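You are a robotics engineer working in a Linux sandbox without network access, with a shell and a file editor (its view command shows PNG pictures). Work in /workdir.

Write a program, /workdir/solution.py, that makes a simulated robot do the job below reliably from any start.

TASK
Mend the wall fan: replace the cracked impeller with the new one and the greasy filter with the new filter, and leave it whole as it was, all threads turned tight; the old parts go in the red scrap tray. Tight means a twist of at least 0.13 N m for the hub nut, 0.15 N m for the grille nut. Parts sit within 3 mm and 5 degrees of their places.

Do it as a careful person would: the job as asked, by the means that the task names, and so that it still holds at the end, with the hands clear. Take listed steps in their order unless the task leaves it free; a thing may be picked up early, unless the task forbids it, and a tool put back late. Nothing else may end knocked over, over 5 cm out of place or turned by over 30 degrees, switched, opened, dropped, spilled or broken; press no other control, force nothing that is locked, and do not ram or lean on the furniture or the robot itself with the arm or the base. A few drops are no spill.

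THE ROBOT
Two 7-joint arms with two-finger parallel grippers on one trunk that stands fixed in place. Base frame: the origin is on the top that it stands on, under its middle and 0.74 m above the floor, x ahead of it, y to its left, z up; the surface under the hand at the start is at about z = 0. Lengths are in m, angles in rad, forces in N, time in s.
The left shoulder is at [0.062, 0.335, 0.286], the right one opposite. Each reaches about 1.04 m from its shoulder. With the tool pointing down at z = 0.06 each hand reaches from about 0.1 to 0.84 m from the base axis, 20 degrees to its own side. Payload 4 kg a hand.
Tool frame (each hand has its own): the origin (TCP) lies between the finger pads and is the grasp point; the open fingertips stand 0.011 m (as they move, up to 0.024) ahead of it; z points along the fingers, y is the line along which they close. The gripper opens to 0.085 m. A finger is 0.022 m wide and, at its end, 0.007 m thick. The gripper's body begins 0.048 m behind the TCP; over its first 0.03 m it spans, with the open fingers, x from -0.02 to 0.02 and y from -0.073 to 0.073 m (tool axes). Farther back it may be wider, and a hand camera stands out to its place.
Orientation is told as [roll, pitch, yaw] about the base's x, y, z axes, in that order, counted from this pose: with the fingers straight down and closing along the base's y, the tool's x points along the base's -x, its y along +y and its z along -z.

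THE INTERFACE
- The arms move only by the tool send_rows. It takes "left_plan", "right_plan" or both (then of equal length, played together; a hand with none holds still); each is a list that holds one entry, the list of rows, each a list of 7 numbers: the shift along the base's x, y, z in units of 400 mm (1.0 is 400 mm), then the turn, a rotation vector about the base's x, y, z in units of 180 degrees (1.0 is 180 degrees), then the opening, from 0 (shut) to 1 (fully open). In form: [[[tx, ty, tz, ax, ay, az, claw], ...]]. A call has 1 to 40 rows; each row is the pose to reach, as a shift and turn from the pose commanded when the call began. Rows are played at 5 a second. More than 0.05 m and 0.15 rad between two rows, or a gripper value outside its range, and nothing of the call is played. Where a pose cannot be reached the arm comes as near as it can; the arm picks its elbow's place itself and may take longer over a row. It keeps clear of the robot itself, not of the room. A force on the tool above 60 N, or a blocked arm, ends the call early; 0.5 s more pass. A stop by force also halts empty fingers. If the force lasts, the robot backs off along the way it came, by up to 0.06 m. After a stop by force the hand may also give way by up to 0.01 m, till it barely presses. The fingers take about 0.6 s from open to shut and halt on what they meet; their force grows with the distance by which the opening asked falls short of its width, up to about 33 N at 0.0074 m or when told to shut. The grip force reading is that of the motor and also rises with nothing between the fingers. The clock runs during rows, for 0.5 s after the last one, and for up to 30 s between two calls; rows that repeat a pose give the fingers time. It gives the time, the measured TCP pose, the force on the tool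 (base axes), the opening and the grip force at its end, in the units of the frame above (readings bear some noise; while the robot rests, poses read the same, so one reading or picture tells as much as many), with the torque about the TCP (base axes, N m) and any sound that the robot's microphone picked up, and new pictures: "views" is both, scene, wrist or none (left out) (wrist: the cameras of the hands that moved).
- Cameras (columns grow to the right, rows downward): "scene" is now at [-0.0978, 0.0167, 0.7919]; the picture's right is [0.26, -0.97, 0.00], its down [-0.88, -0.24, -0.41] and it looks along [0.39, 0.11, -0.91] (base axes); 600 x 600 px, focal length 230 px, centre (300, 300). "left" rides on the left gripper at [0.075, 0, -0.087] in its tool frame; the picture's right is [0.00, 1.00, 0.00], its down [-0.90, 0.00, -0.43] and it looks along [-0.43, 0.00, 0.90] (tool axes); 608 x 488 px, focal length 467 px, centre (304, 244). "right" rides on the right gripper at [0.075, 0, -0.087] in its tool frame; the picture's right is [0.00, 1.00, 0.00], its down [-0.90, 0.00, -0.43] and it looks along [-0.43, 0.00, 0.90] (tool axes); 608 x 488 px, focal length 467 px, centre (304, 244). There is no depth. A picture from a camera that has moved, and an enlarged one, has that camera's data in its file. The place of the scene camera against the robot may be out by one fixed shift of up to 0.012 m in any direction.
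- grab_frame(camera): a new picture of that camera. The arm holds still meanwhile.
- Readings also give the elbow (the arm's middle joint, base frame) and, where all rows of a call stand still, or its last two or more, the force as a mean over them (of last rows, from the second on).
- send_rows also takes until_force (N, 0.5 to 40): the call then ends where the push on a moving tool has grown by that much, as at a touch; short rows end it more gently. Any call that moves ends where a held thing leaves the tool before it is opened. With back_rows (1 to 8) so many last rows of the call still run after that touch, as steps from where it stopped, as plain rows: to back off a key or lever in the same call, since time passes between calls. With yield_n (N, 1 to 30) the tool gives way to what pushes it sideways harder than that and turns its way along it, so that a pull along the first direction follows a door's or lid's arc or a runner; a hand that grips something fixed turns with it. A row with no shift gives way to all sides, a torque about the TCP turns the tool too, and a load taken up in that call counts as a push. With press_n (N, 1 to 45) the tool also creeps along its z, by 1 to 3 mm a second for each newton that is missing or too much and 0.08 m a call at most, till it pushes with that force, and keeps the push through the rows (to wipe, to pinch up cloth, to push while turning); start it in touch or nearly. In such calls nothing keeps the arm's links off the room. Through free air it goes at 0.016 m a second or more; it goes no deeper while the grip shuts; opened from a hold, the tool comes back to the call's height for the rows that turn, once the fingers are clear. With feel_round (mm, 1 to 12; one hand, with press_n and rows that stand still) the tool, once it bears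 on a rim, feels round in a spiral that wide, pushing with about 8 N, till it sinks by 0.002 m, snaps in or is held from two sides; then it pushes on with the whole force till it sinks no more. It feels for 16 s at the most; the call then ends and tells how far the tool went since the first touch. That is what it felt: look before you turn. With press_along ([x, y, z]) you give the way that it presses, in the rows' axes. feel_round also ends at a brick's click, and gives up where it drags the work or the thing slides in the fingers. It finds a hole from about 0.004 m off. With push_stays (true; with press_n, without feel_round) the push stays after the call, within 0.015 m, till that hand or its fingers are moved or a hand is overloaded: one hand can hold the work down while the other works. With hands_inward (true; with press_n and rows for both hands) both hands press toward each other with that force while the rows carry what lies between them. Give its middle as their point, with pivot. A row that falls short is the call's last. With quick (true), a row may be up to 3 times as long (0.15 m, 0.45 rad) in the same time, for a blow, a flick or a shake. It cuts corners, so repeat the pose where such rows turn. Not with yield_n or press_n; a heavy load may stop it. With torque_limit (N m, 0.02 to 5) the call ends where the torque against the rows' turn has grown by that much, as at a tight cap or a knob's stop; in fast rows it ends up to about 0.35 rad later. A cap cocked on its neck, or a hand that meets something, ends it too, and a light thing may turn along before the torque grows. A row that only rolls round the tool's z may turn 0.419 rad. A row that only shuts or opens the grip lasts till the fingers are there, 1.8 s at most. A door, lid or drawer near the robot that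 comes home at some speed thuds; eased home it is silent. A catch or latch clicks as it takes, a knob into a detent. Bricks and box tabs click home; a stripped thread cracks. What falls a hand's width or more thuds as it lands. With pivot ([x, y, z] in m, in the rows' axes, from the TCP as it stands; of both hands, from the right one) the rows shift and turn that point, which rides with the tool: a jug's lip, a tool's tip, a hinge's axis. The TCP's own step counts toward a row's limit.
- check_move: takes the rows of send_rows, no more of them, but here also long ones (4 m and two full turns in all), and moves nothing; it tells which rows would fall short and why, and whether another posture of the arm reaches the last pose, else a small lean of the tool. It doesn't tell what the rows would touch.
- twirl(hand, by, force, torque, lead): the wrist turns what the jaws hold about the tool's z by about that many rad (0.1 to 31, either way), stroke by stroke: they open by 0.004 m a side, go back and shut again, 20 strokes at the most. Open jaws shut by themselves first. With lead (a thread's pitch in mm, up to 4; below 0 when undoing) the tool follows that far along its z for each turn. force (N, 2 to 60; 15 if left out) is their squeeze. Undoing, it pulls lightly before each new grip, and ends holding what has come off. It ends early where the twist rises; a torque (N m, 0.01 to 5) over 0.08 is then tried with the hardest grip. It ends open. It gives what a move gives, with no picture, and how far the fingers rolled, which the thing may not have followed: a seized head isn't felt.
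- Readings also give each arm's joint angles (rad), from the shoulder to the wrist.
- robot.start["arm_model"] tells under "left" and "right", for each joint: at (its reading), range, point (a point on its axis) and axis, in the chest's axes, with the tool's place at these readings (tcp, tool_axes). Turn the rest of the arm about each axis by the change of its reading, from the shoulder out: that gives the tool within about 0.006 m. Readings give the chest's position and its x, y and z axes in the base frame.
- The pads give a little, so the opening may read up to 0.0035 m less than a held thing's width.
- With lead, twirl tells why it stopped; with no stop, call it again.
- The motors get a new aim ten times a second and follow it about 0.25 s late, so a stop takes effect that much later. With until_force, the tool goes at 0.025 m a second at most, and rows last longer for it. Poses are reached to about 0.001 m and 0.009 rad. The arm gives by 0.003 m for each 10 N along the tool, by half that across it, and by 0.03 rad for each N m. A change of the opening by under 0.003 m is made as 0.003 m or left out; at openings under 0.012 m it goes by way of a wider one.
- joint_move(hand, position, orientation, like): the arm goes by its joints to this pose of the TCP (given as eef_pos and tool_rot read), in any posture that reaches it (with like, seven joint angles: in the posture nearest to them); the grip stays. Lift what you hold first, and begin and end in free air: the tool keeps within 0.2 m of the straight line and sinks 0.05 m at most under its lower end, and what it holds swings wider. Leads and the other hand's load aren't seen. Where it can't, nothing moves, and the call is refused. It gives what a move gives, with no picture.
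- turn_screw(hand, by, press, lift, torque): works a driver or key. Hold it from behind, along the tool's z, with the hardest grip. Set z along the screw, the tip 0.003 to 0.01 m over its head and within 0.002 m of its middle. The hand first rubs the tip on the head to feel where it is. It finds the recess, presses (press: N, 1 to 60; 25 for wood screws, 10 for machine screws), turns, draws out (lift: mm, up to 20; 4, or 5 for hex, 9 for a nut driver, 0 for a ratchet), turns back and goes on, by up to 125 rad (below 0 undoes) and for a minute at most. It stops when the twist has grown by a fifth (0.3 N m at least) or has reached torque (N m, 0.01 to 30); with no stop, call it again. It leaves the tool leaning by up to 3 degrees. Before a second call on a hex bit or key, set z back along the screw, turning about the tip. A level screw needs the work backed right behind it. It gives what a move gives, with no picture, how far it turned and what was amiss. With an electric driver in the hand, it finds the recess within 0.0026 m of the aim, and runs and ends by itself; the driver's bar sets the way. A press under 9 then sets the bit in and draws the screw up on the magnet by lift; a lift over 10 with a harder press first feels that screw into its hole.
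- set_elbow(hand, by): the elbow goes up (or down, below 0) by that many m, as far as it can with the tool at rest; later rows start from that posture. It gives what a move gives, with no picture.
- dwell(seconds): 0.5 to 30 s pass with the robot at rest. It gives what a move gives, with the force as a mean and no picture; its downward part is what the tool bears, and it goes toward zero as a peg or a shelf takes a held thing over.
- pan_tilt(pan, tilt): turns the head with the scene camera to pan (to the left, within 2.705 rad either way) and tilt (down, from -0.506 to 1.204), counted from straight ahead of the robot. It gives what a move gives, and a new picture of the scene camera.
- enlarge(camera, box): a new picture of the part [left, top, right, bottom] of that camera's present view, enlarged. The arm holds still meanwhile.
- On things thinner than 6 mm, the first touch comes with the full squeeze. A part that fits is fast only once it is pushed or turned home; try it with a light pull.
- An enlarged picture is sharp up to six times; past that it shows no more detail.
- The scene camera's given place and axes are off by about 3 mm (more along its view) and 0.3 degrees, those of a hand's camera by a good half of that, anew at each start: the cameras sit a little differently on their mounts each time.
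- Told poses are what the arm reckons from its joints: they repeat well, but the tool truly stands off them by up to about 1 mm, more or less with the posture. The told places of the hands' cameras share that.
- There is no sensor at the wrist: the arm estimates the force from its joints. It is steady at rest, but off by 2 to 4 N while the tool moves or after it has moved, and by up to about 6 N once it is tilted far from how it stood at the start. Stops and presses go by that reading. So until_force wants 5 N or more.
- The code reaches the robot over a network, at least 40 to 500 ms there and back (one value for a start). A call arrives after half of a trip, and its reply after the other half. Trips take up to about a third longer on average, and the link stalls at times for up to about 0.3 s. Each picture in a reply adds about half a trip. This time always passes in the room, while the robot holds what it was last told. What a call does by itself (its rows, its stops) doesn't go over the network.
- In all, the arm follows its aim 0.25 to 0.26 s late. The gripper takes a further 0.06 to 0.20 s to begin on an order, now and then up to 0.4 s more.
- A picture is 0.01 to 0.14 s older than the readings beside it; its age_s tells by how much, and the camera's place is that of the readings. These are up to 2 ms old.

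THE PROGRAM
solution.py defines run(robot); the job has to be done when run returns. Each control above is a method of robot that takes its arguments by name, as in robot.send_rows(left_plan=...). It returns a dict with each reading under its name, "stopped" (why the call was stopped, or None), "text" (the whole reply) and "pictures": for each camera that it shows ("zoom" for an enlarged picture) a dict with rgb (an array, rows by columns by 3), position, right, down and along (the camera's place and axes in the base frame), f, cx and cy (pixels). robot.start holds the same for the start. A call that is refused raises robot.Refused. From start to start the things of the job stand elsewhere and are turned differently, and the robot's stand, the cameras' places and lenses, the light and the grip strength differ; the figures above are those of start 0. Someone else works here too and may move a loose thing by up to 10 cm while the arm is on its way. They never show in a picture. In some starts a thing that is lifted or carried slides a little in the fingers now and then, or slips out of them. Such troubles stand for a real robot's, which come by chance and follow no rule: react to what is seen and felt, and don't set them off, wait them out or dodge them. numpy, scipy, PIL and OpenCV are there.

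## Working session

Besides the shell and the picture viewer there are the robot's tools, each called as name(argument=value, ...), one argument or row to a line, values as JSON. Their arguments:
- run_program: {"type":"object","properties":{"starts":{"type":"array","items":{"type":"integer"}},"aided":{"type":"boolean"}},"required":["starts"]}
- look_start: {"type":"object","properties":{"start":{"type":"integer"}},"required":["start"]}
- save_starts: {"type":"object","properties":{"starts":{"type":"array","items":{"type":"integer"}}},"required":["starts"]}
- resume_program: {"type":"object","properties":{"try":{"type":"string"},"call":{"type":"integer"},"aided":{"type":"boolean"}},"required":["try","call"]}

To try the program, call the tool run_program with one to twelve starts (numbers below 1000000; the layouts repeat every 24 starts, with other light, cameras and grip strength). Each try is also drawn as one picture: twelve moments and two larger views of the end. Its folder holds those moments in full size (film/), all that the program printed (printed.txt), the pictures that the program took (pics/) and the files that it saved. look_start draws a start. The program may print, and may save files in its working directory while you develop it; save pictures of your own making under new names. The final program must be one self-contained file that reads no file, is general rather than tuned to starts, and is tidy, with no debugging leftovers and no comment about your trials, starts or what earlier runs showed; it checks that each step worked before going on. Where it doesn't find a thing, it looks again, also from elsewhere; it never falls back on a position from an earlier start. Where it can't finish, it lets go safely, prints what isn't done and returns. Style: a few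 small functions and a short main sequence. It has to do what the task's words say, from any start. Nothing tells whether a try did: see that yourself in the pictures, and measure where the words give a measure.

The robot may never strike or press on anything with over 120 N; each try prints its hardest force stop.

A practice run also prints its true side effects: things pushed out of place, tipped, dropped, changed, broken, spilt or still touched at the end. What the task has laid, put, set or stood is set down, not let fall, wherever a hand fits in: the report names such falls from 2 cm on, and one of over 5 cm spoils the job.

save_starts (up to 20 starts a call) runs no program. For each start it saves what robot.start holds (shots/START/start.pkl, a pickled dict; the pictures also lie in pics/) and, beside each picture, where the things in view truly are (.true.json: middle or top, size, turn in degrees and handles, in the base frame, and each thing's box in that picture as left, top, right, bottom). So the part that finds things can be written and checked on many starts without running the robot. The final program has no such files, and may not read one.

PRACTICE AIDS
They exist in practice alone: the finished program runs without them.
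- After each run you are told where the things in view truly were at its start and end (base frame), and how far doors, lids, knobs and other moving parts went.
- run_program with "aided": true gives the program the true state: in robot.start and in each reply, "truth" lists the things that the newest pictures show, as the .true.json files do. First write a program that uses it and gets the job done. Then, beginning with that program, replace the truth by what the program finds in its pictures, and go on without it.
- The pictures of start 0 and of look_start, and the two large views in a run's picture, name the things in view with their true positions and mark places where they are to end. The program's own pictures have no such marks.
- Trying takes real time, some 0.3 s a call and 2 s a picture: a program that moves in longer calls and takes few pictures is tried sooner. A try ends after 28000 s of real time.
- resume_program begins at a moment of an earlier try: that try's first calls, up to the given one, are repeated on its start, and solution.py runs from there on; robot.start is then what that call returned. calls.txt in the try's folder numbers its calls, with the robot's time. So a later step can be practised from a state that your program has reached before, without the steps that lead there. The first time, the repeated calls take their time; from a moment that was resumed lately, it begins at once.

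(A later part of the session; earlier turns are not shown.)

```bash
cd /workdir; cat src/c_see.py src/d_arm.py
```

```text
# ---------------------------------------------------------------- seeing

class View:
    """A picture and its camera; `mount` corrects the camera's told place and axes, in the camera's own axes."""

    def __init__(self, picture, mount=np.zeros(6)):
        image = cv2.GaussianBlur(picture['rgb'].astype(np.float32), (0, 0), 0.7)
        self.image = image / np.percentile(image.mean(2), 75)
        self.clear = np.pad(np.ones(np.array(image.shape[:2]) - 4, np.uint8), 2)
        self.told = np.array(picture['position']), np.array([picture[k] for k in ('right', 'down', 'along')]).T
        self.focal, self.centre = picture['f'], np.array([picture['cx'], picture['cy']]) - 0.5
        self.remount(mount)

    def remount(self, mount):
        self.eye = self.told[0] + self.told[1] @ mount[:3]
        self.axes = self.told[1] @ Rotation.from_rotvec(mount[3:]).as_matrix()

    def moved(self, before, after):
        """This view, with its camera fixed to a pose that goes from `before` to `after`."""
        view, turn = copy(self), attitude(after) * attitude(before).inv()
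        view.eye, view.axes = after[:3] + turn.apply(self.eye - before[:3]), turn.as_matrix() @ self.axes
        return view

    def project(self, points):
        seen = (points - self.eye) @ self.axes
        return self.centre + self.focal * seen[..., :2] / np.maximum(seen[..., 2:], 1e-3)

    def sample(self, pixels):
        """The colours at these pixels, and whether each shows the scene."""
        pixels = np.clip(pixels, -9, 9999).astype(np.float32)
        return cv2.remap(self.image, pixels, None, cv2.INTER_LINEAR), cv2.remap(self.clear, pixels, None, cv2.INTER_NEAREST) > 0

    def hide(self, points, hidden=True):
        cv2.fillConvexPoly(self.clear, cv2.convexHull(self.project(points).round().astype(np.int32)), int(not hidden))

    def pixel_size(self, point):
        return np.linalg.norm(point - self.eye) / self.focal

    def slopes(self, corner, count, cell, z, colour):
        """A map of the level z, seen from above, of how this colour falls along x and y; long vectors are sharp edges."""
        grid = np.stack(np.meshgrid(*[c + cell * np.arange(count) for c in corner], [z], indexing='ij'), -1)[:, :, 0]
        image, clear = self.sample(self.project(grid))
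        fall = -np.dstack(np.gradient(cv2.GaussianBlur(image @ np.float32(colour), (0, 0), 1.0)))
        return fall / (np.linalg.norm(fall, axis=2, keepdims=True) + 0.025) * cv2.erode(np.uint8(clear), np.ones((7, 7)))[..., None]


def seen_points(outline, pose, view):
    """The outline's own points, each at the height at which this view shows it."""
    eye = attitude(pose).inv().apply(view.eye - pose[:3])[:2]
    facing = ((eye - outline[:, :2]) * outline[:, 4:6]).sum(1) > 0
    return np.c_[outline[:, :2], np.where(facing, outline[:, 3], outline[:, 2])]


def sharpened(weights, steps):
    """Large weights bring out the grain; where a step in colour is of the right kind, lean them toward that step."""
    lean = 0.13 * (weights ** 2).sum(1) * np.clip((steps * weights).sum(1) / 0.03, 0, 1)
    return weights + steps * (lean / (np.linalg.norm(steps, axis=1) + 0.1))[:, None]


def match(view, outline, pose, span):
    """Look across each edge sample for the picture's edge: own points, pixels found, normals, strength, in view."""
    own = seen_points(outline, pose, view)
    pixels = view.project(placed(own, pose))
    along = view.project(placed(own + 0.001 * np.c_[turned(outline[:, 4:6], PI / 2), np.zeros(len(own))], pose)) - pixels
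    normals = turned(along, PI / 2) / np.maximum(np.linalg.norm(along, axis=1, keepdims=True), 1e-9)
    offsets = np.arange(-np.ceil(span) - 1.5, np.ceil(span) + 1.6, 0.5)
    lines = [view.sample((pixels + side * turned(normals, PI / 2))[:, None] + offsets[:, None] * normals[:, None]) for side in (-1, 0, 1)]
    colours, clear = np.mean([colours for colours, _ in lines], axis=0), lines[1][1]
    colours /= 0.15 + 0.85 * colours.mean(2).max(1)[:, None, None]
    profile = np.einsum('nkc,nc->nk', colours, sharpened(outline[:, 6:9], colours[:, offsets < 0].mean(1) - colours[:, offsets > 0].mean(1)))
    fall, rows = profile[:, :-4] - profile[:, 4:], np.arange(len(own))
    best = fall[:, 1:-1].argmax(1) + 1
    before, peak, after = fall[rows, best - 1], fall[rows, best], fall[rows, best + 1]
    shift = offsets[best + 2] + 0.25 * (before - after) / np.minimum(before - 2 * peak + after, -1e-9)
    found = clear.all(1) & (peak > 0.035) & (peak >= before) & (peak >= after)
    return own, pixels + shift[:, None] * normals, normals, found * np.minimum(peak / 0.09, 1), clear.all(1)


def misses(view, matched, pose):
    """By how many pixels the outline at this pose misses each edge that was found."""
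    own, pixels, normals, strength, _ = matched
    return ((view.project(placed(own, pose)) - pixels) * normals).sum(1)[strength > 0]


def fit(view, outline, pose, play, slack=0.003):
    """Refine a pose, each number within about its play; give it with the share of the outline that agrees."""
    start, pose, play = np.array(pose, float), np.array(pose, float), np.array(play)
    for span in np.maximum(slack / view.pixel_size(pose[:3]) * np.array([1, 0.5, 0.25]), 2):
        matched = match(view, outline, pose, span)
        if matched[3].sum() < 10:
            return pose, 0.0

        def errors(x):
            miss = misses(view, matched, start + x * play)
            return np.r_[np.sign(miss) * np.sqrt(np.log1p((3 * miss / span) ** 2)) * span / 3, x]
        pose = start + play * optimize.least_squares(errors, (pose - start) / np.maximum(play, 1e-9), max_nfev=15).x
    matched = match(view, outline, pose, 3)
    close = abs(misses(view, matched, pose)) < max(1.2, 0.0006 / view.pixel_size(pose[:3]))
    return pose, matched[3][matched[3] > 0][close].sum() / max(matched[4].sum(), 0.35 * len(outline))


def search(view, outline, near, radius, period):
    """The poses within the radius of `near` at which the outline covers the picture's edges, the best first."""
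    if near[4:].any():
        flat = levelled(near)
        return [carried(pose, flat, near) for pose in search(view.moved(near, flat), outline, flat, radius, period)]
    extent = np.linalg.norm(outline[:, :2], axis=1).max()
    cell = max(view.pixel_size(near[:3]), 0.001, extent / 45, radius / 300)
    yaws = near[3] + wrap(np.arange(0, period, 2.2 * cell / extent), period) if period else near[3:4]
    pad = int(1.3 * extent / cell) + 2
    size = 2 * (int(radius / cell) + pad) + 1
    corner = near[:2] - cell * (size // 2)
    kinds, layers = np.c_[outline[:, 6:9], np.round(outline[:, 2] / 0.06)], []
    for kind in np.unique(kinds, axis=0):
        layer = outline[(kinds == kind).all(1)]
        height = near[2] + np.median(layer[:, 2])
        layers.append((layer, height, view.slopes(corner, size, cell, height, kind[:3]).astype(np.float32)))
    best = np.full((size - 2 * pad,) * 2, -np.inf)
    best_yaw = np.zeros_like(best)
    for yaw in yaws:
        pose, score = level(near, near[2], yaw), 0
        for layer, height, slopes in layers:
            rays = placed(seen_points(layer, pose, view), pose) - view.eye
            cells = np.round(((view.eye + rays * (height - view.eye[2]) / rays[:, 2:])[:, :2] - near[:2]) / cell).astype(int) + pad
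            use = ((cells >= 0) & (cells <= 2 * pad)).all(1)
            stencil = np.zeros((2 * pad + 1, 2 * pad + 1, 2), np.float32)
            np.add.at(stencil, tuple(cells[use].T), turned(layer[use, 4:6], yaw))
            score = score + cv2.matchTemplate(slopes, stencil, cv2.TM_CCORR)
        best_yaw[score > best] = yaw
        best = np.maximum(best, score)
    peaks = np.argwhere((best == ndimage.maximum_filter(best, int(0.03 / cell) | 1)) & (best > 0.05 * len(outline)))
    peaks = peaks[np.argsort(-best[tuple(peaks.T)])]
    return [level(corner + cell * (peak + pad), near[2], best_yaw[tuple(peak)]) for peak in peaks]


def find_mount(views, outline, poses):
    """The correction of a hand camera under which all its views put one thing at one place; also that place."""
    matches = [match(view, outline, pose, 3) for view, pose in zip(views, poses)]
    start, play = level(poses[0], 0, poses[0][3]), np.array([.01, .01, 0, .05, 0, 0, .0025, .0025, .004, .004, .004, .004])

    def errors(x):
        for view in views:
            view.remount((x * play)[6:])
        return np.concatenate([x] + [3 * misses(view, matched, start + (x * play)[:6]) / np.sqrt(matched[3].sum())
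                                     for view, matched in zip(views, matches)])
    best = optimize.least_squares(errors, np.zeros(12), loss='soft_l1', f_scale=0.5).x * play
    return best[6:], start + best[:6]


def find_table(view, inside):
    """The table top: the rectangle round these points along whose sides the wood ends most clearly."""
    cell, count = 0.005, 440
    corner = inside.mean(0) - cell * count / 2
    slopes = view.slopes(corner, count, cell, 0.0, WOOD).reshape(-1, 2)
    cells = (cell * (np.indices((count, count)).reshape(2, -1).T - count / 2))[np.linalg.norm(slopes, axis=1) > 0.3]
    slopes = slopes[np.linalg.norm(slopes, axis=1) > 0.3]
    found = []
    for yaw in np.arange(0, PI / 2, 0.01):
        sides = []
        for normal in turned([1, 0], yaw + np.arange(4) * PI / 2):
            line = np.bincount(np.clip(cells @ normal / cell, 0, count).astype(int), slopes @ normal, count + 1)
            line[:int(((inside - inside.mean(0)) @ normal).max() / cell)] = 0
            sides.append((line.max(), line.argmax() * cell))
        found.append((sum(score for score, _ in sides), yaw, np.array([reach for _, reach in sides])))
    _, yaw, reach = max(found, key=lambda one: one[0])
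    middle = inside.mean(0) + turned((reach[:2] - reach[2:]) / 2, yaw)
    return Thing('table', tuple((reach[:2] + reach[2:]) / 2), 0, 0, pose=level(middle, 0, yaw))


# ---------------------------------------------------------------- the arms

TCP, WRIST = [(0, 0, 0.02)], [(0, 0, 0.3295)]   # over the pinch
UPPER_ARM = 1.34                                # in lengths of the forearm
FOLDED, STRETCHED = 0.253, 0.725                # limits for the distance from shoulder to wrist
TURN_LOW, TURN_HIGH = -5.4, -0.9                # how far the hand's yaw, counted from the arm's heading, goes with ease


def mirrored(rows):
    return np.array([(sx * x, sy * y, z) for x, y, z in rows for sx in (-1, 1) for sy in (-1, 1)])


def hand_shape(opening):
    """Own points on the outside of a hand: fingers, body and camera."""
    y = opening / 2
    gripper = [(.011, y + .008, -.0045), (.015, y + .02, .03), (.02, .073, .068), (.02, .035, .068),
               (.04, .04, .11), (.05, .05, .2), (.05, .05, .36)]
    return np.vstack([mirrored(gripper), mirrored([(.022, .025, .085)]) - (0.08, 0, 0)])


def finger_shapes(opening):
    """Sets of own points whose hulls cover the fingers as the hand's camera sees them."""
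    y = opening / 2
    pad = [(x, y + dy, z) for x in (-.013, .013) for dy in (-.002, .010) for z in (-.006, .045)]
    link = [(x, dy, z) for x in (-.017, .017) for dy, z in ((y + .004, .018), (y + .02, .022), (y - .002, .06), (.075, .055), (.075, .07))]
    return [np.array(shape) * (1, side, 1) for shape in (pad, link) for side in (-1, 1)]


class Arm:
    def __init__(self, robot, side):
        self.robot, self.side = robot, side
        self.shoulder = np.array(robot.start['arm_model'][side]['point'][1]) + robot.start['chest position']
        self.read(robot.start)
        self.opening = self.width

    def read(self, reply):
        roll, pitch, yaw = reply[self.side + '_tool_rot']
        pose = np.r_[reply[self.side + '_eef_pos'], yaw, pitch, roll]
        pose[:3] = placed(np.negative(TCP), pose)[0]
        self.joints = reply[self.side + '_joint angles']
        about = self.heading(pose) - PI + self.joints[6] * (1 if self.side == 'right' else -1)
        pose[3] = about + wrap(yaw - about)
        self.pose, self.width, self.elbow = pose, reply[self.side + '_width'], np.array(reply[self.side + '_elbow'])
        return reply['stopped']

    def heading(self, pose):
        return np.arctan2(pose[..., 1] - self.shoulder[1], pose[..., 0] - self.shoulder[0])

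    def polar(self, pose):
        """A hand's pose as [radius, heading, z, yaw from the heading, pitch, roll] about the shoulder."""
        return np.r_[apart(pose, self.shoulder), self.heading(pose), pose[2], pose[3] - self.heading(pose), pose[4:]]

    def cartesian(self, polar):
        pose = np.array(polar, float)
        pose[..., 3] += pose[..., 1]
        pose[..., :2] = self.shoulder[:2] + turned(pose[..., :2] * (1, 0), pose[..., 1])
        return pose

    def wrist(self, poses):
        """The wrist's place from the shoulder at each of these poses."""
        return placed(WRIST, poses)[..., 0, :] - self.shoulder

    def reaches(self, poses):
        span = np.linalg.norm(self.wrist(poses), axis=-1)
        off_body = apart(placed([(0, 0, 0.1), (-0.08, 0, 0.085)], poses), self.shoulder) > (0.14, 0.1)
        off_pole = (poses[..., 1] > 0.03) | (self.heading(poses) > -1.8)
        return (span > FOLDED - 1e-6) & (span < STRETCHED) & off_body.all(-1) & off_pole

    def play(self, poses, openings=None, **stops):
        """Go through these poses; tell whether one of the stops asked for ended the move."""
        openings = np.broadcast_to(self.opening if openings is None else openings, len(poses))
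        for k in range(0, len(poses), 40):
            rows = [[*(placed(TCP, pose) - placed(TCP, self.pose))[0] / 0.4,
                     *(attitude(pose) * attitude(self.pose).inv()).as_rotvec() / PI, min(opening / 0.085, 1)]
                    for pose, opening in zip(poses[k:k + 40], openings[k:k + 40])]
            stopped = self.read(self.robot.send_rows(**{self.side + '_plan': [np.array(rows).tolist()]}, **stops))
            self.opening, last = openings[k:k + 40][-1], poses[k:k + 40][-1]
            if self.opening == 0 and (self.width < 0.006 or 'left the tool' in str(stopped)):
                raise Trouble('there is nothing between the fingers')
            if stopped and not stops:
                raise Trouble(stopped)
            if stopped:
                return True
            if np.linalg.norm(self.pose[:3] - last[:3]) > 0.012 or abs(wrap(self.pose[3:] - last[3:])).max() > 0.1:
                raise Trouble('the arm fell short of a pose')
        return False

    def follow(self, corners, step=0.04, opening=None, **stops):
        """Go along straight lines through these poses, by no more than `step` a row."""
        corners = np.vstack([self.pose, corners])
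        moves = np.diff(corners, axis=0)
        rows = np.maximum(np.linalg.norm(moves[:, :3], axis=1) / step, np.linalg.norm(moves[:, 3:], axis=1) / 0.13)
        rows = np.r_[0, np.cumsum(rows + 1e-6)]
        at = np.linspace(0, rows[-1], int(np.ceil(rows[-1])) + 1)[1:]
        return self.play(np.array([np.interp(at, rows, column) for column in corners.T]).T, opening, **stops)

    def straighten(self):
        """Bring the elbow back into the arm's upright plane, from which it strays as the hand turns or swings.

        The steps are so small that the hand hardly leaves its place.
        """
        pose, joints = self.pose, np.array(self.joints)
        if abs(joints[2]) < 0.35:
            return
        (x, y, z), bend = self.wrist(pose), joints[3]
        heading, tilt = np.arctan2(y, x), np.arctan2(np.hypot(x, y), z) - np.arctan2(np.sin(bend), UPPER_ARM + np.cos(bend))
        upright = np.array([-heading, tilt, 0, bend, 0, PI - tilt - bend, heading - PI - pose[3]])
        with suppress(self.robot.Refused):
            for like in np.linspace(joints, upright, int(abs(joints[2]) * np.sqrt(2 + 14 * abs(joints[1]))) + 2)[1:]:
                self.read(self.robot.joint_move(hand=self.side, position=placed(TCP, pose)[0].tolist(),
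                                                orientation=wrap(pose[:2:-1]).tolist(), like=like.tolist()))

    def grip(self, opening):
        self.play([self.pose], opening)

    def lower(self, goal, beyond=0.0):
        """Go straight down to the goal and so far beyond it, until something is met; give the height over the goal."""
        self.follow([goal + UP * (self.pose[2] - goal[2])])
        heights = np.arange(self.pose[2] - goal[2], 0.008 if beyond else 0, -0.005)[1:]
        heights = np.r_[heights, np.arange(min(0.008, self.pose[2] - goal[2]), -beyond, -0.002) if beyond else [], -beyond]
        self.play([goal + UP * height for height in heights], until_force=7)
        return self.pose[2] - goal[2]

    def twirl(self, **how):
        """Turn what is between the fingers; give why it ended, and how far the fingers rolled."""
        reply = self.robot.twirl(hand=self.side, **how)
        stopped = self.read(reply) or ''
        self.opening = 0.0 if 'still held' in stopped else self.width
        return stopped, abs(reply['fingers rolled'])

    def raise_high(self):
        """Lift the hand over everything, keeping the arm in the upright plane in which it stands."""
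        heading, start = self.heading(self.pose), self.pose
        corners = []
        for radius, z, tip in ((min(apart(start, self.shoulder), 0.5), 0.42, 0), (0.46, 0.6, 0.5), (0.5, 0.78, 1.15)):
            angles = (Rotation.from_rotvec([*turned([0, -tip], heading), 0]) * attitude(start)).as_euler('ZYX')
            corners.append(np.r_[self.cartesian([radius, heading, z, 0, 0, 0])[:3], start[3] + wrap(angles[0] - start[3]), angles[1:]])
        self.follow(corners)
```

```bash
cd /workdir; cat src/e_bench.py src/f_plan.py
```

```text
# ---------------------------------------------------------------- what is where

FLAT = np.array([0.01, 0.01, 0.001, 0.1, 0, 0])         # play in the pose of a thing that lies level
LOOSE = np.array([0.01, 0.01, 0.004, 0.1, 0.05, 0.05])  # and of one that may not
GOOD, FAIR = 0.7, 0.45  # share of an outline that must agree with a picture: to find a thing, and where it is expected


class Bench:
    """The robot, and what it knows of the table and the things on it."""

    def __init__(self, robot):
        self.robot, self.arm, self.other_arm = robot, Arm(robot, 'left'), Arm(robot, 'right')
        self.fan = Thing('fan', (0.085, 0.085), 0, 0.115, CLOSED_FAN, PI, 0.105, 0.018)
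        self.grille = Thing('grille', (0.085, 0.085), 0, 0.036, grille_outline(0.02), PI, 0.026, 0.018, (0, 0.079), fitted=True)
        self.nuts, self.hub_nut = [make_grille_nut(-STUDS), make_grille_nut(STUDS)], make_hub_nut()
        self.old_filter = make_filter('greasy filter', -BLUE, True)
        self.new_filter = make_filter('new filter', 0.4 * LIGHT, False)
        self.old_impeller = make_impeller('cracked impeller', OLIVE, True)
        self.new_impeller = make_impeller('new impeller', BLUE, False)
        self.tray = Thing('scrap tray', (0.14, 0.08), 0, 0.025, edges(box(0.14, 0.08), 0.5 * RED, 0.025, 0.012))
        self.leaflet = make_leaflet()
        self.things = [self.fan, self.grille, *self.nuts, self.hub_nut, self.old_filter, self.new_filter,
                       self.old_impeller, self.new_impeller, self.tray, self.leaflet]
        self.fixtures = [Thing('arm', (0, 0), 0.055, 9, pose=level(arm.shoulder)) for arm in (self.arm, self.other_arm)]
        self.fixtures += [Thing('pole', (0.11, 0), 0.036, 9, pose=level((-0.085, 0))),
                          Thing('foot of the pole', (0, 0), 0.053, 0.1, pose=level((0, 0)))]
        self.table = self.bare = self.home = self.held = self.hold = None
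        self.mount, self.troubled = np.zeros(6), False

    def seat_of(self, part):
        return level(self.fan.pose[:2] + turned([part.seat[0], 0], self.fan.pose[3]), part.seat[1], self.fan.pose[3])

    def set_pose(self, thing, pose):
        thing.pose = pose
        if thing is self.fan:
            for part in self.things:
                if part.fitted:
                    part.pose = self.seat_of(part)

    def set_fitted(self, part, fitted):
        part.fitted = fitted
        self.fan.outline, self.fan.period = (CLOSED_FAN, PI) if self.grille.fitted else (OPEN_FAN, PI / 2)

    def in_hand(self):
        """Where the held part is now."""
        return carried(self.hold[0], self.hold[1], self.arm.pose)

    def obstacles(self, *skip):
        return [thing for thing in self.things + self.fixtures
                if thing.pose is not None and not thing.fitted and thing is not self.held and thing not in skip]

    def support(self, pose):
        """What lies under a part at this pose, other than the table."""
        return [thing for thing in (self.fan, self.tray) if thing.pose is not None and thing.holds(pose)]

    def rise_needed(self, poses, points, margin, *skip):
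        """How far each pose must rise for the points that ride with it to clear all things by the margin."""
        points = placed(points, poses)
        top = np.max([thing.top_at(points, margin) for thing in self.obstacles(*skip)], axis=0)
        return (top + margin - points[..., 2]).max(-1)

    def look(self):
        """A view from the working hand, without its fingers."""
        view = View(self.robot.grab_frame(camera=self.arm.side)['pictures'][self.arm.side], self.mount)
        for shape in finger_shapes(self.arm.width):
            view.hide(placed(shape, self.arm.pose))
        return view

    def overview(self, picture):
        """A view from the head, without the robot itself."""
        view, cube = View(picture), mirrored([(1, 1, -1), (1, 1, 1)])
        for arm in (self.arm, self.other_arm):
            view.hide(np.vstack([arm.shoulder * (1, 1, 0.15) + 0.042 * cube, arm.shoulder + 0.05 * cube]))
            view.hide(np.vstack([arm.shoulder + 0.045 * cube, arm.elbow + 0.045 * cube]))
        return view

    def could_lie(self, thing, pose):
        """Whether there is something to bear the thing at this pose, and no other thing is there."""
        if thing is self.fan and thing.pose is not None and apart(pose, thing.pose) < 0.03:
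            return True
        if any(nut is not thing and nut.fitted and np.linalg.norm(nut.pose[:3] - pose[:3]) < 0.03 for nut in self.nuts):
            return False
        if pose[2] > 0.012:
            points = placed(thing.footprint(), pose)
            return any(other.distance(points).min() < 0.01 and pose[2] - 0.03 < other.pose[2] + other.height < 0.15
                       for other in self.obstacles(thing, *self.nuts, self.hub_nut))
        core, on_table = placed(0.75 * thing.footprint(), pose), self.table is None or self.table.holds(pose)
        others = [other for other in self.obstacles(thing, self.tray) if not (other.seat and thing is self.tray)]
        return on_table and all(other.distance(core).min() > 0 for other in others)

    def best_fit(self, view, thing, near, radius, play, slack=0.003):
        """The thing's likeliest pose within the radius of that one, and the share of its outline that agrees."""
        guesses = [pose for pose in search(view, thing.outline, near, radius, thing.period) if self.could_lie(thing, pose)]
        fits = [fit(view, thing.outline, pose, play * (1, 1, 1, *[thing.period > 0] * 3), thing.height / 25 + slack)
                for pose in guesses[:12 if radius > 0.3 else 4 if radius > 0.03 else 1]]
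        pose, share = max(fits, key=lambda one: one[1], default=(None, 0))
        expected = pose is not None and thing.pose is not None and np.linalg.norm(pose[:3] - thing.pose[:3]) < 0.01
        return (pose, share) if share > (FAIR if expected else GOOD) else (None, 0)

    def spot(self, view, thing, near, radius, play=FLAT):
        return self.best_fit(view, thing, near, radius, play)[0]

    def whereabouts(self, thing, near, radius):
        """Poses about which to search for a loose thing, each with a radius: on the table and on the fan."""
        tries = [(level(near, 0.004 * (self.tray in self.support(near) and thing is not self.tray), near[3]), radius)]
        if thing.seat and self.fan.pose is not None and apart(self.fan.pose, near) < radius + 0.1:
            tops = (0.099,) if self.grille.fitted else (0.099, 0.079, 0.052, thing.seat[1])
            tries += [(level(self.fan.pose, z, near[3]), 0.085) for z in tops]
        return tries

    def see(self, view, thing, near, radius):
        """Note where the thing lies if this view shows it."""
        if thing.fitted:
            self.see(view, self.fan, level(near, 0, self.fan.pose[3]), radius + abs(thing.seat[0]))
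            poses = [self.spot(view, thing, thing.pose, 0.006)]
        elif self.troubled and thing.seat:
            poses = [self.spot_fallen(view, thing, near, radius)]
        else:
            poses = (self.spot(view, thing, *where, FLAT + UP * 0.002) for where in self.whereabouts(thing, near, radius))
        pose = next((pose for pose in poses if pose is not None), None)
        if pose is not None:
            self.set_pose(thing, pose)
        return pose is not None

    def spot_fallen(self, view, part, near, radius):
        """The pose of a part that may have fallen: on other things, aslant or, if it is a nut, over."""
        tries, was = [(*where, FLAT + UP * 0.002) for where in self.whereabouts(part, near, radius)], part.lie
        if part.lies:
            tries += [(level(near, 0.02, near[3]), radius, FLAT + UP * 0.002)]
        found = []
        for lie in range(len(part.lies) or 1):
            part.set_lie(lie)
            found += [(*self.best_fit(view, part, *how), lie) for how in tries]
        pose, _, lie = max(found, key=lambda one: one[1])
        part.set_lie(was if pose is None else lie)
        return pose

    def note_table(self, view):
        """Find the table's edges and its bare wood. Beyond the edges ahead of the robot there may be a wall."""
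        things = [thing for thing in self.things if thing.pose is not None and not thing.fitted]
        self.table = find_table(view, np.vstack([placed(thing.footprint(margin=-0.015), thing.pose)[:, :2] for thing in things]))
        for k in range(4):
            yaw = self.table.pose[3] + k * PI / 2
            if np.cos(yaw) > 0.3:
                middle = self.table.pose[:2] + turned([self.table.half[k % 2] + 1, 0], yaw)
                self.fixtures.append(Thing('wall', (1, 3), 0, 9, pose=level(middle, 0, yaw)))
        red, green, blue = np.moveaxis(cv2.GaussianBlur(view.image, (0, 0), 1.5), -1, 0)
        tone = np.dstack([(green - blue) / np.maximum(red - blue, 0.01), red - blue]).astype(np.float32)
        pixels = view.project(placed(self.table.footprint(margin=-0.1), self.table.pose)).astype(np.float32)
        hue, depth = np.median(cv2.remap(tone, pixels[None], None, cv2.INTER_NEAREST)[0], axis=0)
        view.clear[:] = (abs(tone[..., 0] - hue) < 0.13) & (tone[..., 1] > 0.35 * depth)
        for thing in things:
            view.hide(thing.hull(thing.pose, 0.02), False)
        self.bare = view

    def shift_overview(self, shift):
        """Correct what only the head has seen by what its camera's place is out."""
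        walls = [fixture for fixture in self.fixtures if fixture.name == 'wall']
        for thing in (self.leaflet, self.tray, self.new_filter, self.new_impeller, self.table, *walls):
            if thing.pose is not None:
                thing.pose = thing.pose + shift
        self.bare.eye = self.bare.eye + shift[:3]

    def room_at(self, part, poses):
        """How far the part would be from other things at each pose; below 0 where the table has no bare place for it."""
        points = placed(part.footprint(), poses)
        room = np.min([thing.distance(points).min(-1) for thing in self.obstacles(part)], axis=0)
        bare = self.bare.sample(self.bare.project(points * (1, 1, 0)))[1] | ~self.table.holds(points, 0.03)
        return np.where(bare.all(-1), room, -1)


# ---------------------------------------------------------------- planning

LEANS = [0] + [sign * lean for lean in np.arange(0.08, 0.6, 0.08) for sign in (-1, 1)]
BULGES = [(out, 0) for out in (0, -.05, .05, -.1, .1, -.17, .17, -.25, .25, -.4)] + [(0, .3), (0, -.3), (0, .6), (-.1, .5)]
PACES = [(0, 1), (0, 0.3), (0.35, 0.65), (0.7, 1)]   # the part of a way on which the hand turns
CRAMPED = [(0.006, 2), (0.015, 0.4), (0.03, 0.4)]    # what it costs to come closer to a thing than these margins
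TIPPING = np.linspace(1.05, 1.05 - PI / 2, 7)        # the leans of a hand that gives a nut a quarter turn
HOVER = 0.09


def table_grid(bench, step, yaws):
    """Level poses all over that part of the table which the arm reaches well."""
    xy = bench.arm.shoulder[:2] + step * (np.indices((int(1.4 / step),) * 2).reshape(2, -1).T - int(0.7 / step))
    xy = xy[bench.table.holds(xy, 0.085) & (abs(apart(xy, bench.arm.shoulder) - 0.465) < 0.205) & (xy[:, 0] > 0.08)]
    return np.vstack([np.c_[xy, np.tile([0, yaw, 0, 0], (len(xy), 1))] for yaw in yaws])


def free_spots(bench, part, near):
    """Places to set a part down, the best first: close to `near`, with room round them, away from the table's edge."""
    poses = table_grid(bench, 0.02, [0] if part.radius else bench.table.pose[3] + np.arange(4) * PI / 2)
    room = bench.room_at(part, poses)
    elbow_room = np.min([thing.distance(poses) for thing in bench.obstacles(part) if thing.height > 0.09], axis=0)
    cost = apart(poses, near) + 3 * np.maximum(0.06 - room, 0) + 3 * np.maximum(0.13 - elbow_room, 0)
    cost += 2 * np.maximum(apart(poses, bench.arm.shoulder) - 0.58, 0) + 0.15 * ~bench.table.holds(poses, 0.12)
    if part.pitch and bench.grille.fitted:
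        cost += sum(apart(poses, spot) < 0.17 for spot in free_spots(bench, bench.grille, near)[:1])
    return list(poses[room > 0.02][np.argsort(cost[room > 0.02])][:200])


def work_places(bench):
    """Poses for the fan at which the hand can turn all the way round on each of its threads, the nearest first."""
    fan, circle = bench.fan, np.vstack([placed(hand_shape(0.04), YAW * yaw) for yaw in np.arange(8) * PI / 4])
    poses = np.vstack([fan.pose * (1, 1, 0, 1, 0, 0), table_grid(bench, 0.015, fan.pose[3] + np.arange(-6, 7) * PI / 12)])
    sites = placed([(0, 0, 0.058), (-STUDS, 0, 0.105), (STUDS, 0, 0.105)], poses)
    fine = (apart(sites, bench.arm.shoulder) > (0.26, 0.245, 0.245)).all(1) & (apart(sites, np.zeros(2)) > 0.19).all(1)
    poses, sites = poses[fine], sites[fine]
    room, shift = bench.room_at(fan, poses), apart(poses, fan.pose) + 0.05 * abs(poses[:, 3] - fan.pose[3])
    for k in np.argsort(shift + 2 * np.maximum(0.035 - room, 0) * (shift > 0)):
        hands = np.c_[sites[k], np.zeros((3, 3))]
        if (room[k] > 0.015 or shift[k] == 0) and (bench.rise_needed(hands, circle, 0.015, fan) < 0).all():
            yield poses[k]


def hand_for(bench, part, pose, lean, across):
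    """The best hand pose that holds the part at this pose, and its cost. `across` is the hand's yaw on a handle."""
    arm, heading = bench.arm, bench.arm.heading(pose)
    turns = np.linspace(TURN_LOW, TURN_HIGH, 15) if part.radius else np.array([(pose[3] + across - heading) % (2 * PI) - 2 * PI])
    hands = np.array([[*pose[:2], pose[2] + part.pinch_at(lean), heading + turn, lean, 0] for turn in turns])
    if part.pitch:      # a nut is taken with the edge of the pads, away from what the hand leans away from
        hands[:, :2] += turned([0.005 * np.sign(lean), 0], hands[:, 3])
    if pose[4:].any():
        hands = np.array([carried(hand, levelled(pose), pose) for hand in hands])
    shape, skip = hand_shape(part.width + 0.02), (part, *bench.support(pose))
    fine = (turns > TURN_LOW - 0.55) & (turns < TURN_HIGH + 0.55) & arm.reaches(hands) & arm.reaches(hands + UP * HOVER)
    fine &= bench.rise_needed(hands, shape, 0.003, *skip) < 0
    cost = 0.1 * abs(turns + PI) + 0.1 * abs(turns - arm.polar(arm.pose)[3]) + 3 * abs(lean) + np.where(fine, 0, np.inf)
    cost += abs(turns - np.clip(turns, TURN_LOW, TURN_HIGH))
    cost += sum(extra * (bench.rise_needed(hands, shape, margin, *skip) > 0) for margin, extra in CRAMPED)
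    return hands[cost.argmin()], cost.min()


def best_target(bench, part, targets, lean, across):
    """Of the targets, in their order of merit, the one that suits this grip best: its cost, itself and the hand's pose."""
    best = np.inf, None, None
    for k, target in enumerate(targets):
        if 0.01 * k < best[0]:
            hand, cost = hand_for(bench, part, target, lean, across)
            best = min(best, (cost + 0.01 * k, target, hand), key=lambda one: one[0])
    return best


def plan_grip(bench, part, targets, leans=LEANS):
    """A hand pose in which to take the part so that it can be set down level at one of the targets, or None.

    A handle may be taken askew if its part lies on the table, where it can turn as the fingers shut.
    """
    skews = [0] if part.radius or bench.support(part.pose) else [0, -0.25, 0.25, -0.5, 0.5]
    grips, plans = [], []
    for lean, across, skew in product(leans, [0] if part.radius else np.arange(0, 2 * PI, PI / 2 if part.lie else PI), skews):
        hand, cost = hand_for(bench, part, part.pose, lean, across + skew)
        grips.append((cost + 4 * abs(skew), hand, lean, across))
    for cost, hand, lean, across in sorted(grips, key=lambda grip: grip[0]):
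        if cost < min([total for total, _ in plans], default=np.inf):
            plans.append((cost + best_target(bench, part, targets, lean, across)[0], hand))
    total, hand = min(plans, key=lambda plan: plan[0], default=(np.inf, None))
    return hand if total < np.inf else None


def tipping_hands(bench, nut, pose):
    """The hand's poses for a quarter turn of a fallen nut at this pose; it leans across the arm, clear of the elbow."""
    heading = bench.arm.heading(pose)
    yaw = heading + (pose[3] - heading) % (2 * PI) - 2 * PI
    return np.array([[*pose[:2], nut.pinch_at(lean), yaw, lean, 0] for lean in TIPPING])


def can_tip(bench, nut, pose):
    arm, hands = bench.arm, tipping_hands(bench, nut, pose)
    across = 0.7 < abs(arm.polar(hands[0])[3] + PI) < 2.2 and arm.reaches(np.vstack([hands, hands + UP * HOVER])).all()
    return across and pose[2] < 0.008 and (bench.rise_needed(hands, hand_shape(0.05), 0.015, nut) < 0).all()


def route(bench, goal, points):
    """A way to a hand pose, round the shoulder, as short and as low as the things on the table allow."""
    arm, share = bench.arm, np.linspace(0, 1, 61)
    start, end = arm.polar(arm.pose), arm.polar(goal)
    swell = np.minimum(1, max(4, 3 * abs(end[1] - start[1])) * np.minimum(share, 1 - share))
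    for margin in (0.025, 0.012, 0.002):
        ways = []
        for bulge, pace in product(BULGES, PACES):
            way = start + (end - start) * share[:, None]
            way[:, :2] += np.outer(swell, bulge)
            way[:, 0] = np.maximum(way[:, 0], min(start[0], end[0], 0.185))
            way[:, 3] = np.interp(share, pace, (start[3], end[3]))
            way = arm.cartesian(way)
            way[:, 2] = np.minimum(start[2], end[2])
            wrist = arm.wrist(way)
            folded = np.sqrt(np.maximum(FOLDED ** 2 - (wrist[:, :2] ** 2).sum(1), 0)) - wrist[:, 2]
            z = way[:, 2] + np.max([bench.rise_needed(way, points, margin), folded, 0 * share], axis=0)
            z = np.where(apart(way[:, None], way[None]) < 0.03, z, 0).max(1)
            way[:, 2] = np.minimum(np.maximum.accumulate(z), np.maximum.accumulate(z[::-1])[::-1])
            way[:, 2] = np.maximum(way[:, 2], np.interp(share, [0, 0.15, 0.85, 1], [start[2], 0, 0, end[2]]))
            if way[:, 2].max() < max(0.36, start[2] + 0.001) and arm.reaches(way[1:-1]).all():
                ways.append((np.linalg.norm(np.diff(way[:, :3], axis=0), axis=1).sum() + way[:, 2].max() + 0.01 * (pace != (0, 1)) + 0.3 * np.abs(bulge).sum(), way))
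        if ways:
            return min(ways, key=lambda one: one[0])[1]
    raise Trouble('there is no clear way for the hand')
```

```bash
cd /workdir; cat src/g_handle.py
```

```text
# ---------------------------------------------------------------- moving, looking and handling

def travel(bench, goal, opening=None):
    """Take the hand, and what it holds, to the goal or as low over it as is clear."""
    arm = bench.arm
    points = hand_shape(max(arm.width, opening or 0))
    if bench.held:
        load = placed(bench.held.footprint(), bench.in_hand())
        points = np.vstack([points, attitude(arm.pose).inv().apply(load - arm.pose[:3])])
    way = route(bench, goal, points)
    if way[0, 2] > arm.pose[2] + 0.004:
        arm.follow([arm.pose + UP * (way[0, 2] - arm.pose[2])], 0.03)
    swing, turn = np.ptp(arm.heading(way)), np.ptp(way[:, 3] - arm.heading(way))
    for leg in np.array_split(way[1:], 1 + int(max(swing / 1.1, turn / 2.2))):
        arm.follow(leg, 0.03 if bench.held else 0.04, opening)
        arm.straighten()


def hover(bench, place, z, turn=-PI):
    """Bring the empty hand to where its camera looks down on a place."""
    arm = bench.arm
    polar = np.r_[np.clip(apart(place, arm.shoulder), 0.22, 0.6), arm.heading(place), z, turn, 0, 0]
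    for _ in range(8):
        goal = arm.cartesian(polar)
        goal[:2] -= turned([0.02, 0], goal[3])
        if bench.rise_needed(goal, hand_shape(0.07), 0.025) < 0.33 - z:
            break
        polar[0] += 0.04 * np.sign(0.3 - polar[0])
    travel(bench, goal, 0.07)


def stand_aside(bench):
    """Swing the working arm out of the head's view."""
    goal = bench.arm.cartesian([0.33, 2.1, 0.33, -PI, 0, 0])
    if bench.table is None:
        bench.arm.follow([bench.arm.pose + UP * max(0.33 - bench.arm.pose[2], 0)])
    travel(bench, goal)


def lookouts(bench, near):
    """Ever wider views, each with the place and the radius to search: from here, from higher up, then from all over."""
    yield bench.look(), near, 0.12
    ring_round = [bench.arm.cartesian([radius, heading, 0, 0, 0, 0]) for radius in (0.3, 0.55) for heading in np.arange(-2.4, 1.7, 0.5)]
    places = [place for place in sorted(ring_round, key=lambda place: apart(place, near)) if bench.table.holds(place)]
    for place, turn in [(near, -2.0), (near, -4.6)] + [(place, -PI) for place in places]:
        try:
            hover(bench, place, 0.26, turn)
        except Trouble:
            continue
        yield bench.look(), level(place, 0, near[3]), 0.25


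def find(bench, thing):
    for view, near, radius in lookouts(bench, thing.pose):
        if bench.see(view, thing, near, radius):
            return
    raise Trouble(f'the {thing.name} is nowhere to be seen')


def approach(bench, part, plan):
    """Bring the open fingers round a part, following it if it is moved. `plan` gives the hand's pose on it."""
    arm = bench.arm
    for _ in range(6):
        above, opening = plan() + UP * HOVER, part.width + (0.013 if part.radius else 0.024)
        travel(bench, above, opening + 0.02)
        find(bench, part)
        hand = plan()
        if apart(hand, arm.pose) > 0.04 or abs(hand - arm.pose)[3:].max() > 0.35 or arm.pose[2] > above[2] + 0.1:
            continue
        arm.follow([hand + UP * (arm.pose[2] - hand[2])], opening=opening)
        if arm.lower(hand) < 0.003:
            pose = bench.spot(bench.look(), part, part.pose, 0.005)
            if pose is not None and apart(pose, part.pose) < (0.0035 if bench.mount.any() else 0.006):
                bench.set_pose(part, pose)
                return
        arm.follow([arm.pose + UP * (above[2] - arm.pose[2])])
    raise Trouble(f'the fingers did not get round the {part.name}')


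def take_hold(bench, part):
    """Shut the fingers on the part between them and note how it lies in them."""
    arm = bench.arm
    arm.grip(0)
    if abs(arm.width - part.width + 0.001) > 0.004 and not part.lie:
        raise Trouble(f'the fingers did not shut on the {part.name}')
    hand = carried(arm.pose, part.pose, levelled(part.pose))
    yaw = part.pose[3] + (wrap(hand[3] - part.pose[3], PI / 2) if part.period and not part.radius else 0)
    bench.held, bench.hold = part, (level(hand, hand[2] - part.pinch_at(hand[4]), yaw), hand)
    if part.seat:
        bench.set_fitted(part, False)
    measure_hold(bench, bench.look())


def measure_hold(bench, view):
    """See how the held part lies in the fingers."""
    part, guess = bench.held, bench.in_hand()
    play = LOOSE * (1, 1, 1, *[part.period > 0] * 3)
    starts = [guess] + search(view, part.outline, guess, 0.012, part.period if part.radius else 0)[:1]
    pose, share = max((fit(view, part.outline, start, play) for start in starts), key=lambda one: one[1])
    if part.pitch and abs(pose[2] - guess[2]) < 0.0017:
        pose, share = fit(view, part.outline, pose + UP * (guess - pose), play * (1 - 0.9 * UP))
    if share > FAIR:
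        bench.hold = pose, bench.arm.pose


def pick(bench, part, targets, leans=LEANS):
    """Take a part in such a way that it can go to one of the poses that `targets` gives."""
    def plan():
        hand = plan_grip(bench, part, targets(), leans)
        if hand is None:
            raise Trouble(f'there is no way to grip the {part.name}')
        return hand
    if plan_grip(bench, part, targets(), leans) is None:
        find(bench, part)
    approach(bench, part, plan)
    take_hold(bench, part)
    lift(bench)


def lift(bench):
    """Draw the held part straight up, clear of what it stood on or in."""
    foot = bench.in_hand()[2]
    clear = 0.135 if bench.held.seat and bench.fan.holds(bench.arm.pose) else foot + 0.012
    if bench.arm.follow([bench.arm.pose + UP * max(clear - foot, 0.012)], 0.005, until_force=20 if bench.held is bench.fan else 10):
        raise Trouble(f'the {bench.held.name} is stuck')


def hand_at(bench, target, yaw=None):
    """The hand's pose when the held part stands at the target; with a round part the hand takes the yaw given."""
    now = bench.in_hand()
    target = level(target, target[2], target[3] if yaw is None else now[3] + yaw - bench.arm.pose[3])
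    hand = carried(bench.arm.pose, now, target)
    hand[3] = bench.arm.heading(hand) + (hand[3] - bench.arm.heading(hand)) % (2 * PI) - 2 * PI
    return hand


def plan_place(bench, targets):
    """The target to which the held part can go as it is held, and the hand's yaw there if that is free."""
    part, lean = bench.held, hand_at(bench, bench.in_hand())[4]
    _, target, hand = best_target(bench, part, targets, lean, bench.arm.pose[3] - bench.in_hand()[3])
    if target is None:
        raise Trouble(f'there is no place for the {part.name}')
    return target, hand[3] if part.radius else None


def release(bench):
    """Let go of the held part where it stands, and draw the hand up."""
    arm, part = bench.arm, bench.held
    bench.set_pose(part, bench.in_hand() * (1, 1, 1, 1, 0, 0))
    bench.held = None
    arm.grip(arm.width + 0.014)
    arm.follow([arm.pose + UP * HOVER], 0.02)


def set_down(bench, targets):
    """Stand the held part at one of these poses, and see where it has come to rest."""
    arm, part = bench.arm, bench.held
    target, yaw = plan_place(bench, targets)
    travel(bench, hand_at(bench, target, yaw) + UP * 0.015)
    measure_hold(bench, bench.look())
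    if arm.lower(hand_at(bench, target, yaw), 0.008) > 0.007:
        arm.follow([arm.pose + UP * 0.015])
        raise Trouble(f'something is in the way of the {part.name}')
    release(bench)
    find(bench, part)


def tip_over(bench, nut):
    """Give a fallen nut a quarter turn where it lies."""
    def plan():
        if not nut.lie or not can_tip(bench, nut, nut.pose):
            raise Trouble(f'the {nut.name} does not lie as it did')
        return tipping_hands(bench, nut, nut.pose)[0]
    arm = bench.arm
    approach(bench, nut, plan)
    take_hold(bench, nut)
    hands = tipping_hands(bench, nut, arm.pose)
    arm.follow(hands + UP * 0.015, 0.01)
    nut.set_lie(nut.lie - 1)
    bench.hold = level(hands[-1], 0, hands[-1, 3]), hands[-1]
    arm.lower(hands[-1], 0.003)
    release(bench)
    hover(bench, nut.pose, 0.11)
    find(bench, nut)


def set_upright(bench, nut):
    """If a nut has fallen over, tip it back, at a place where there is room for that."""
    def spots():
        return [spot for spot in free_spots(bench, nut, nut.pose) if can_tip(bench, nut, spot)]
    for _ in range(6):
        if not nut.lie:
            return
        if can_tip(bench, nut, nut.pose):
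            tip_over(bench, nut)
        else:
            pick(bench, nut, spots)
            set_down(bench, spots())
    raise Trouble(f'the {nut.name} does not stand up')


def let_go(bench):
    """After a trouble: set down what the hand still holds, and bring the hand up."""
    arm, part = bench.arm, bench.held
    if part and arm.width > part.width / 2:
        try:
            lift(bench)
            return set_down(bench, free_spots(bench, part, arm.pose))
        except Trouble:
            if bench.held and arm.width > part.width / 2:
                arm.lower(arm.pose - UP * bench.in_hand()[2], 0.008)
                return release(bench)
    lost = bench.held
    if lost:
        bench.set_pose(lost, level(bench.in_hand(), 0, bench.in_hand()[3]))
        bench.held = None
    arm.grip(max(arm.opening, arm.width + 0.012))
    arm.follow([arm.pose + UP * max(0.17 - arm.pose[2], 0.02)])
    arm.straighten()
    if lost:
        hover(bench, lost.pose, 0.2, arm.polar(arm.pose)[3])
        find(bench, lost)
```

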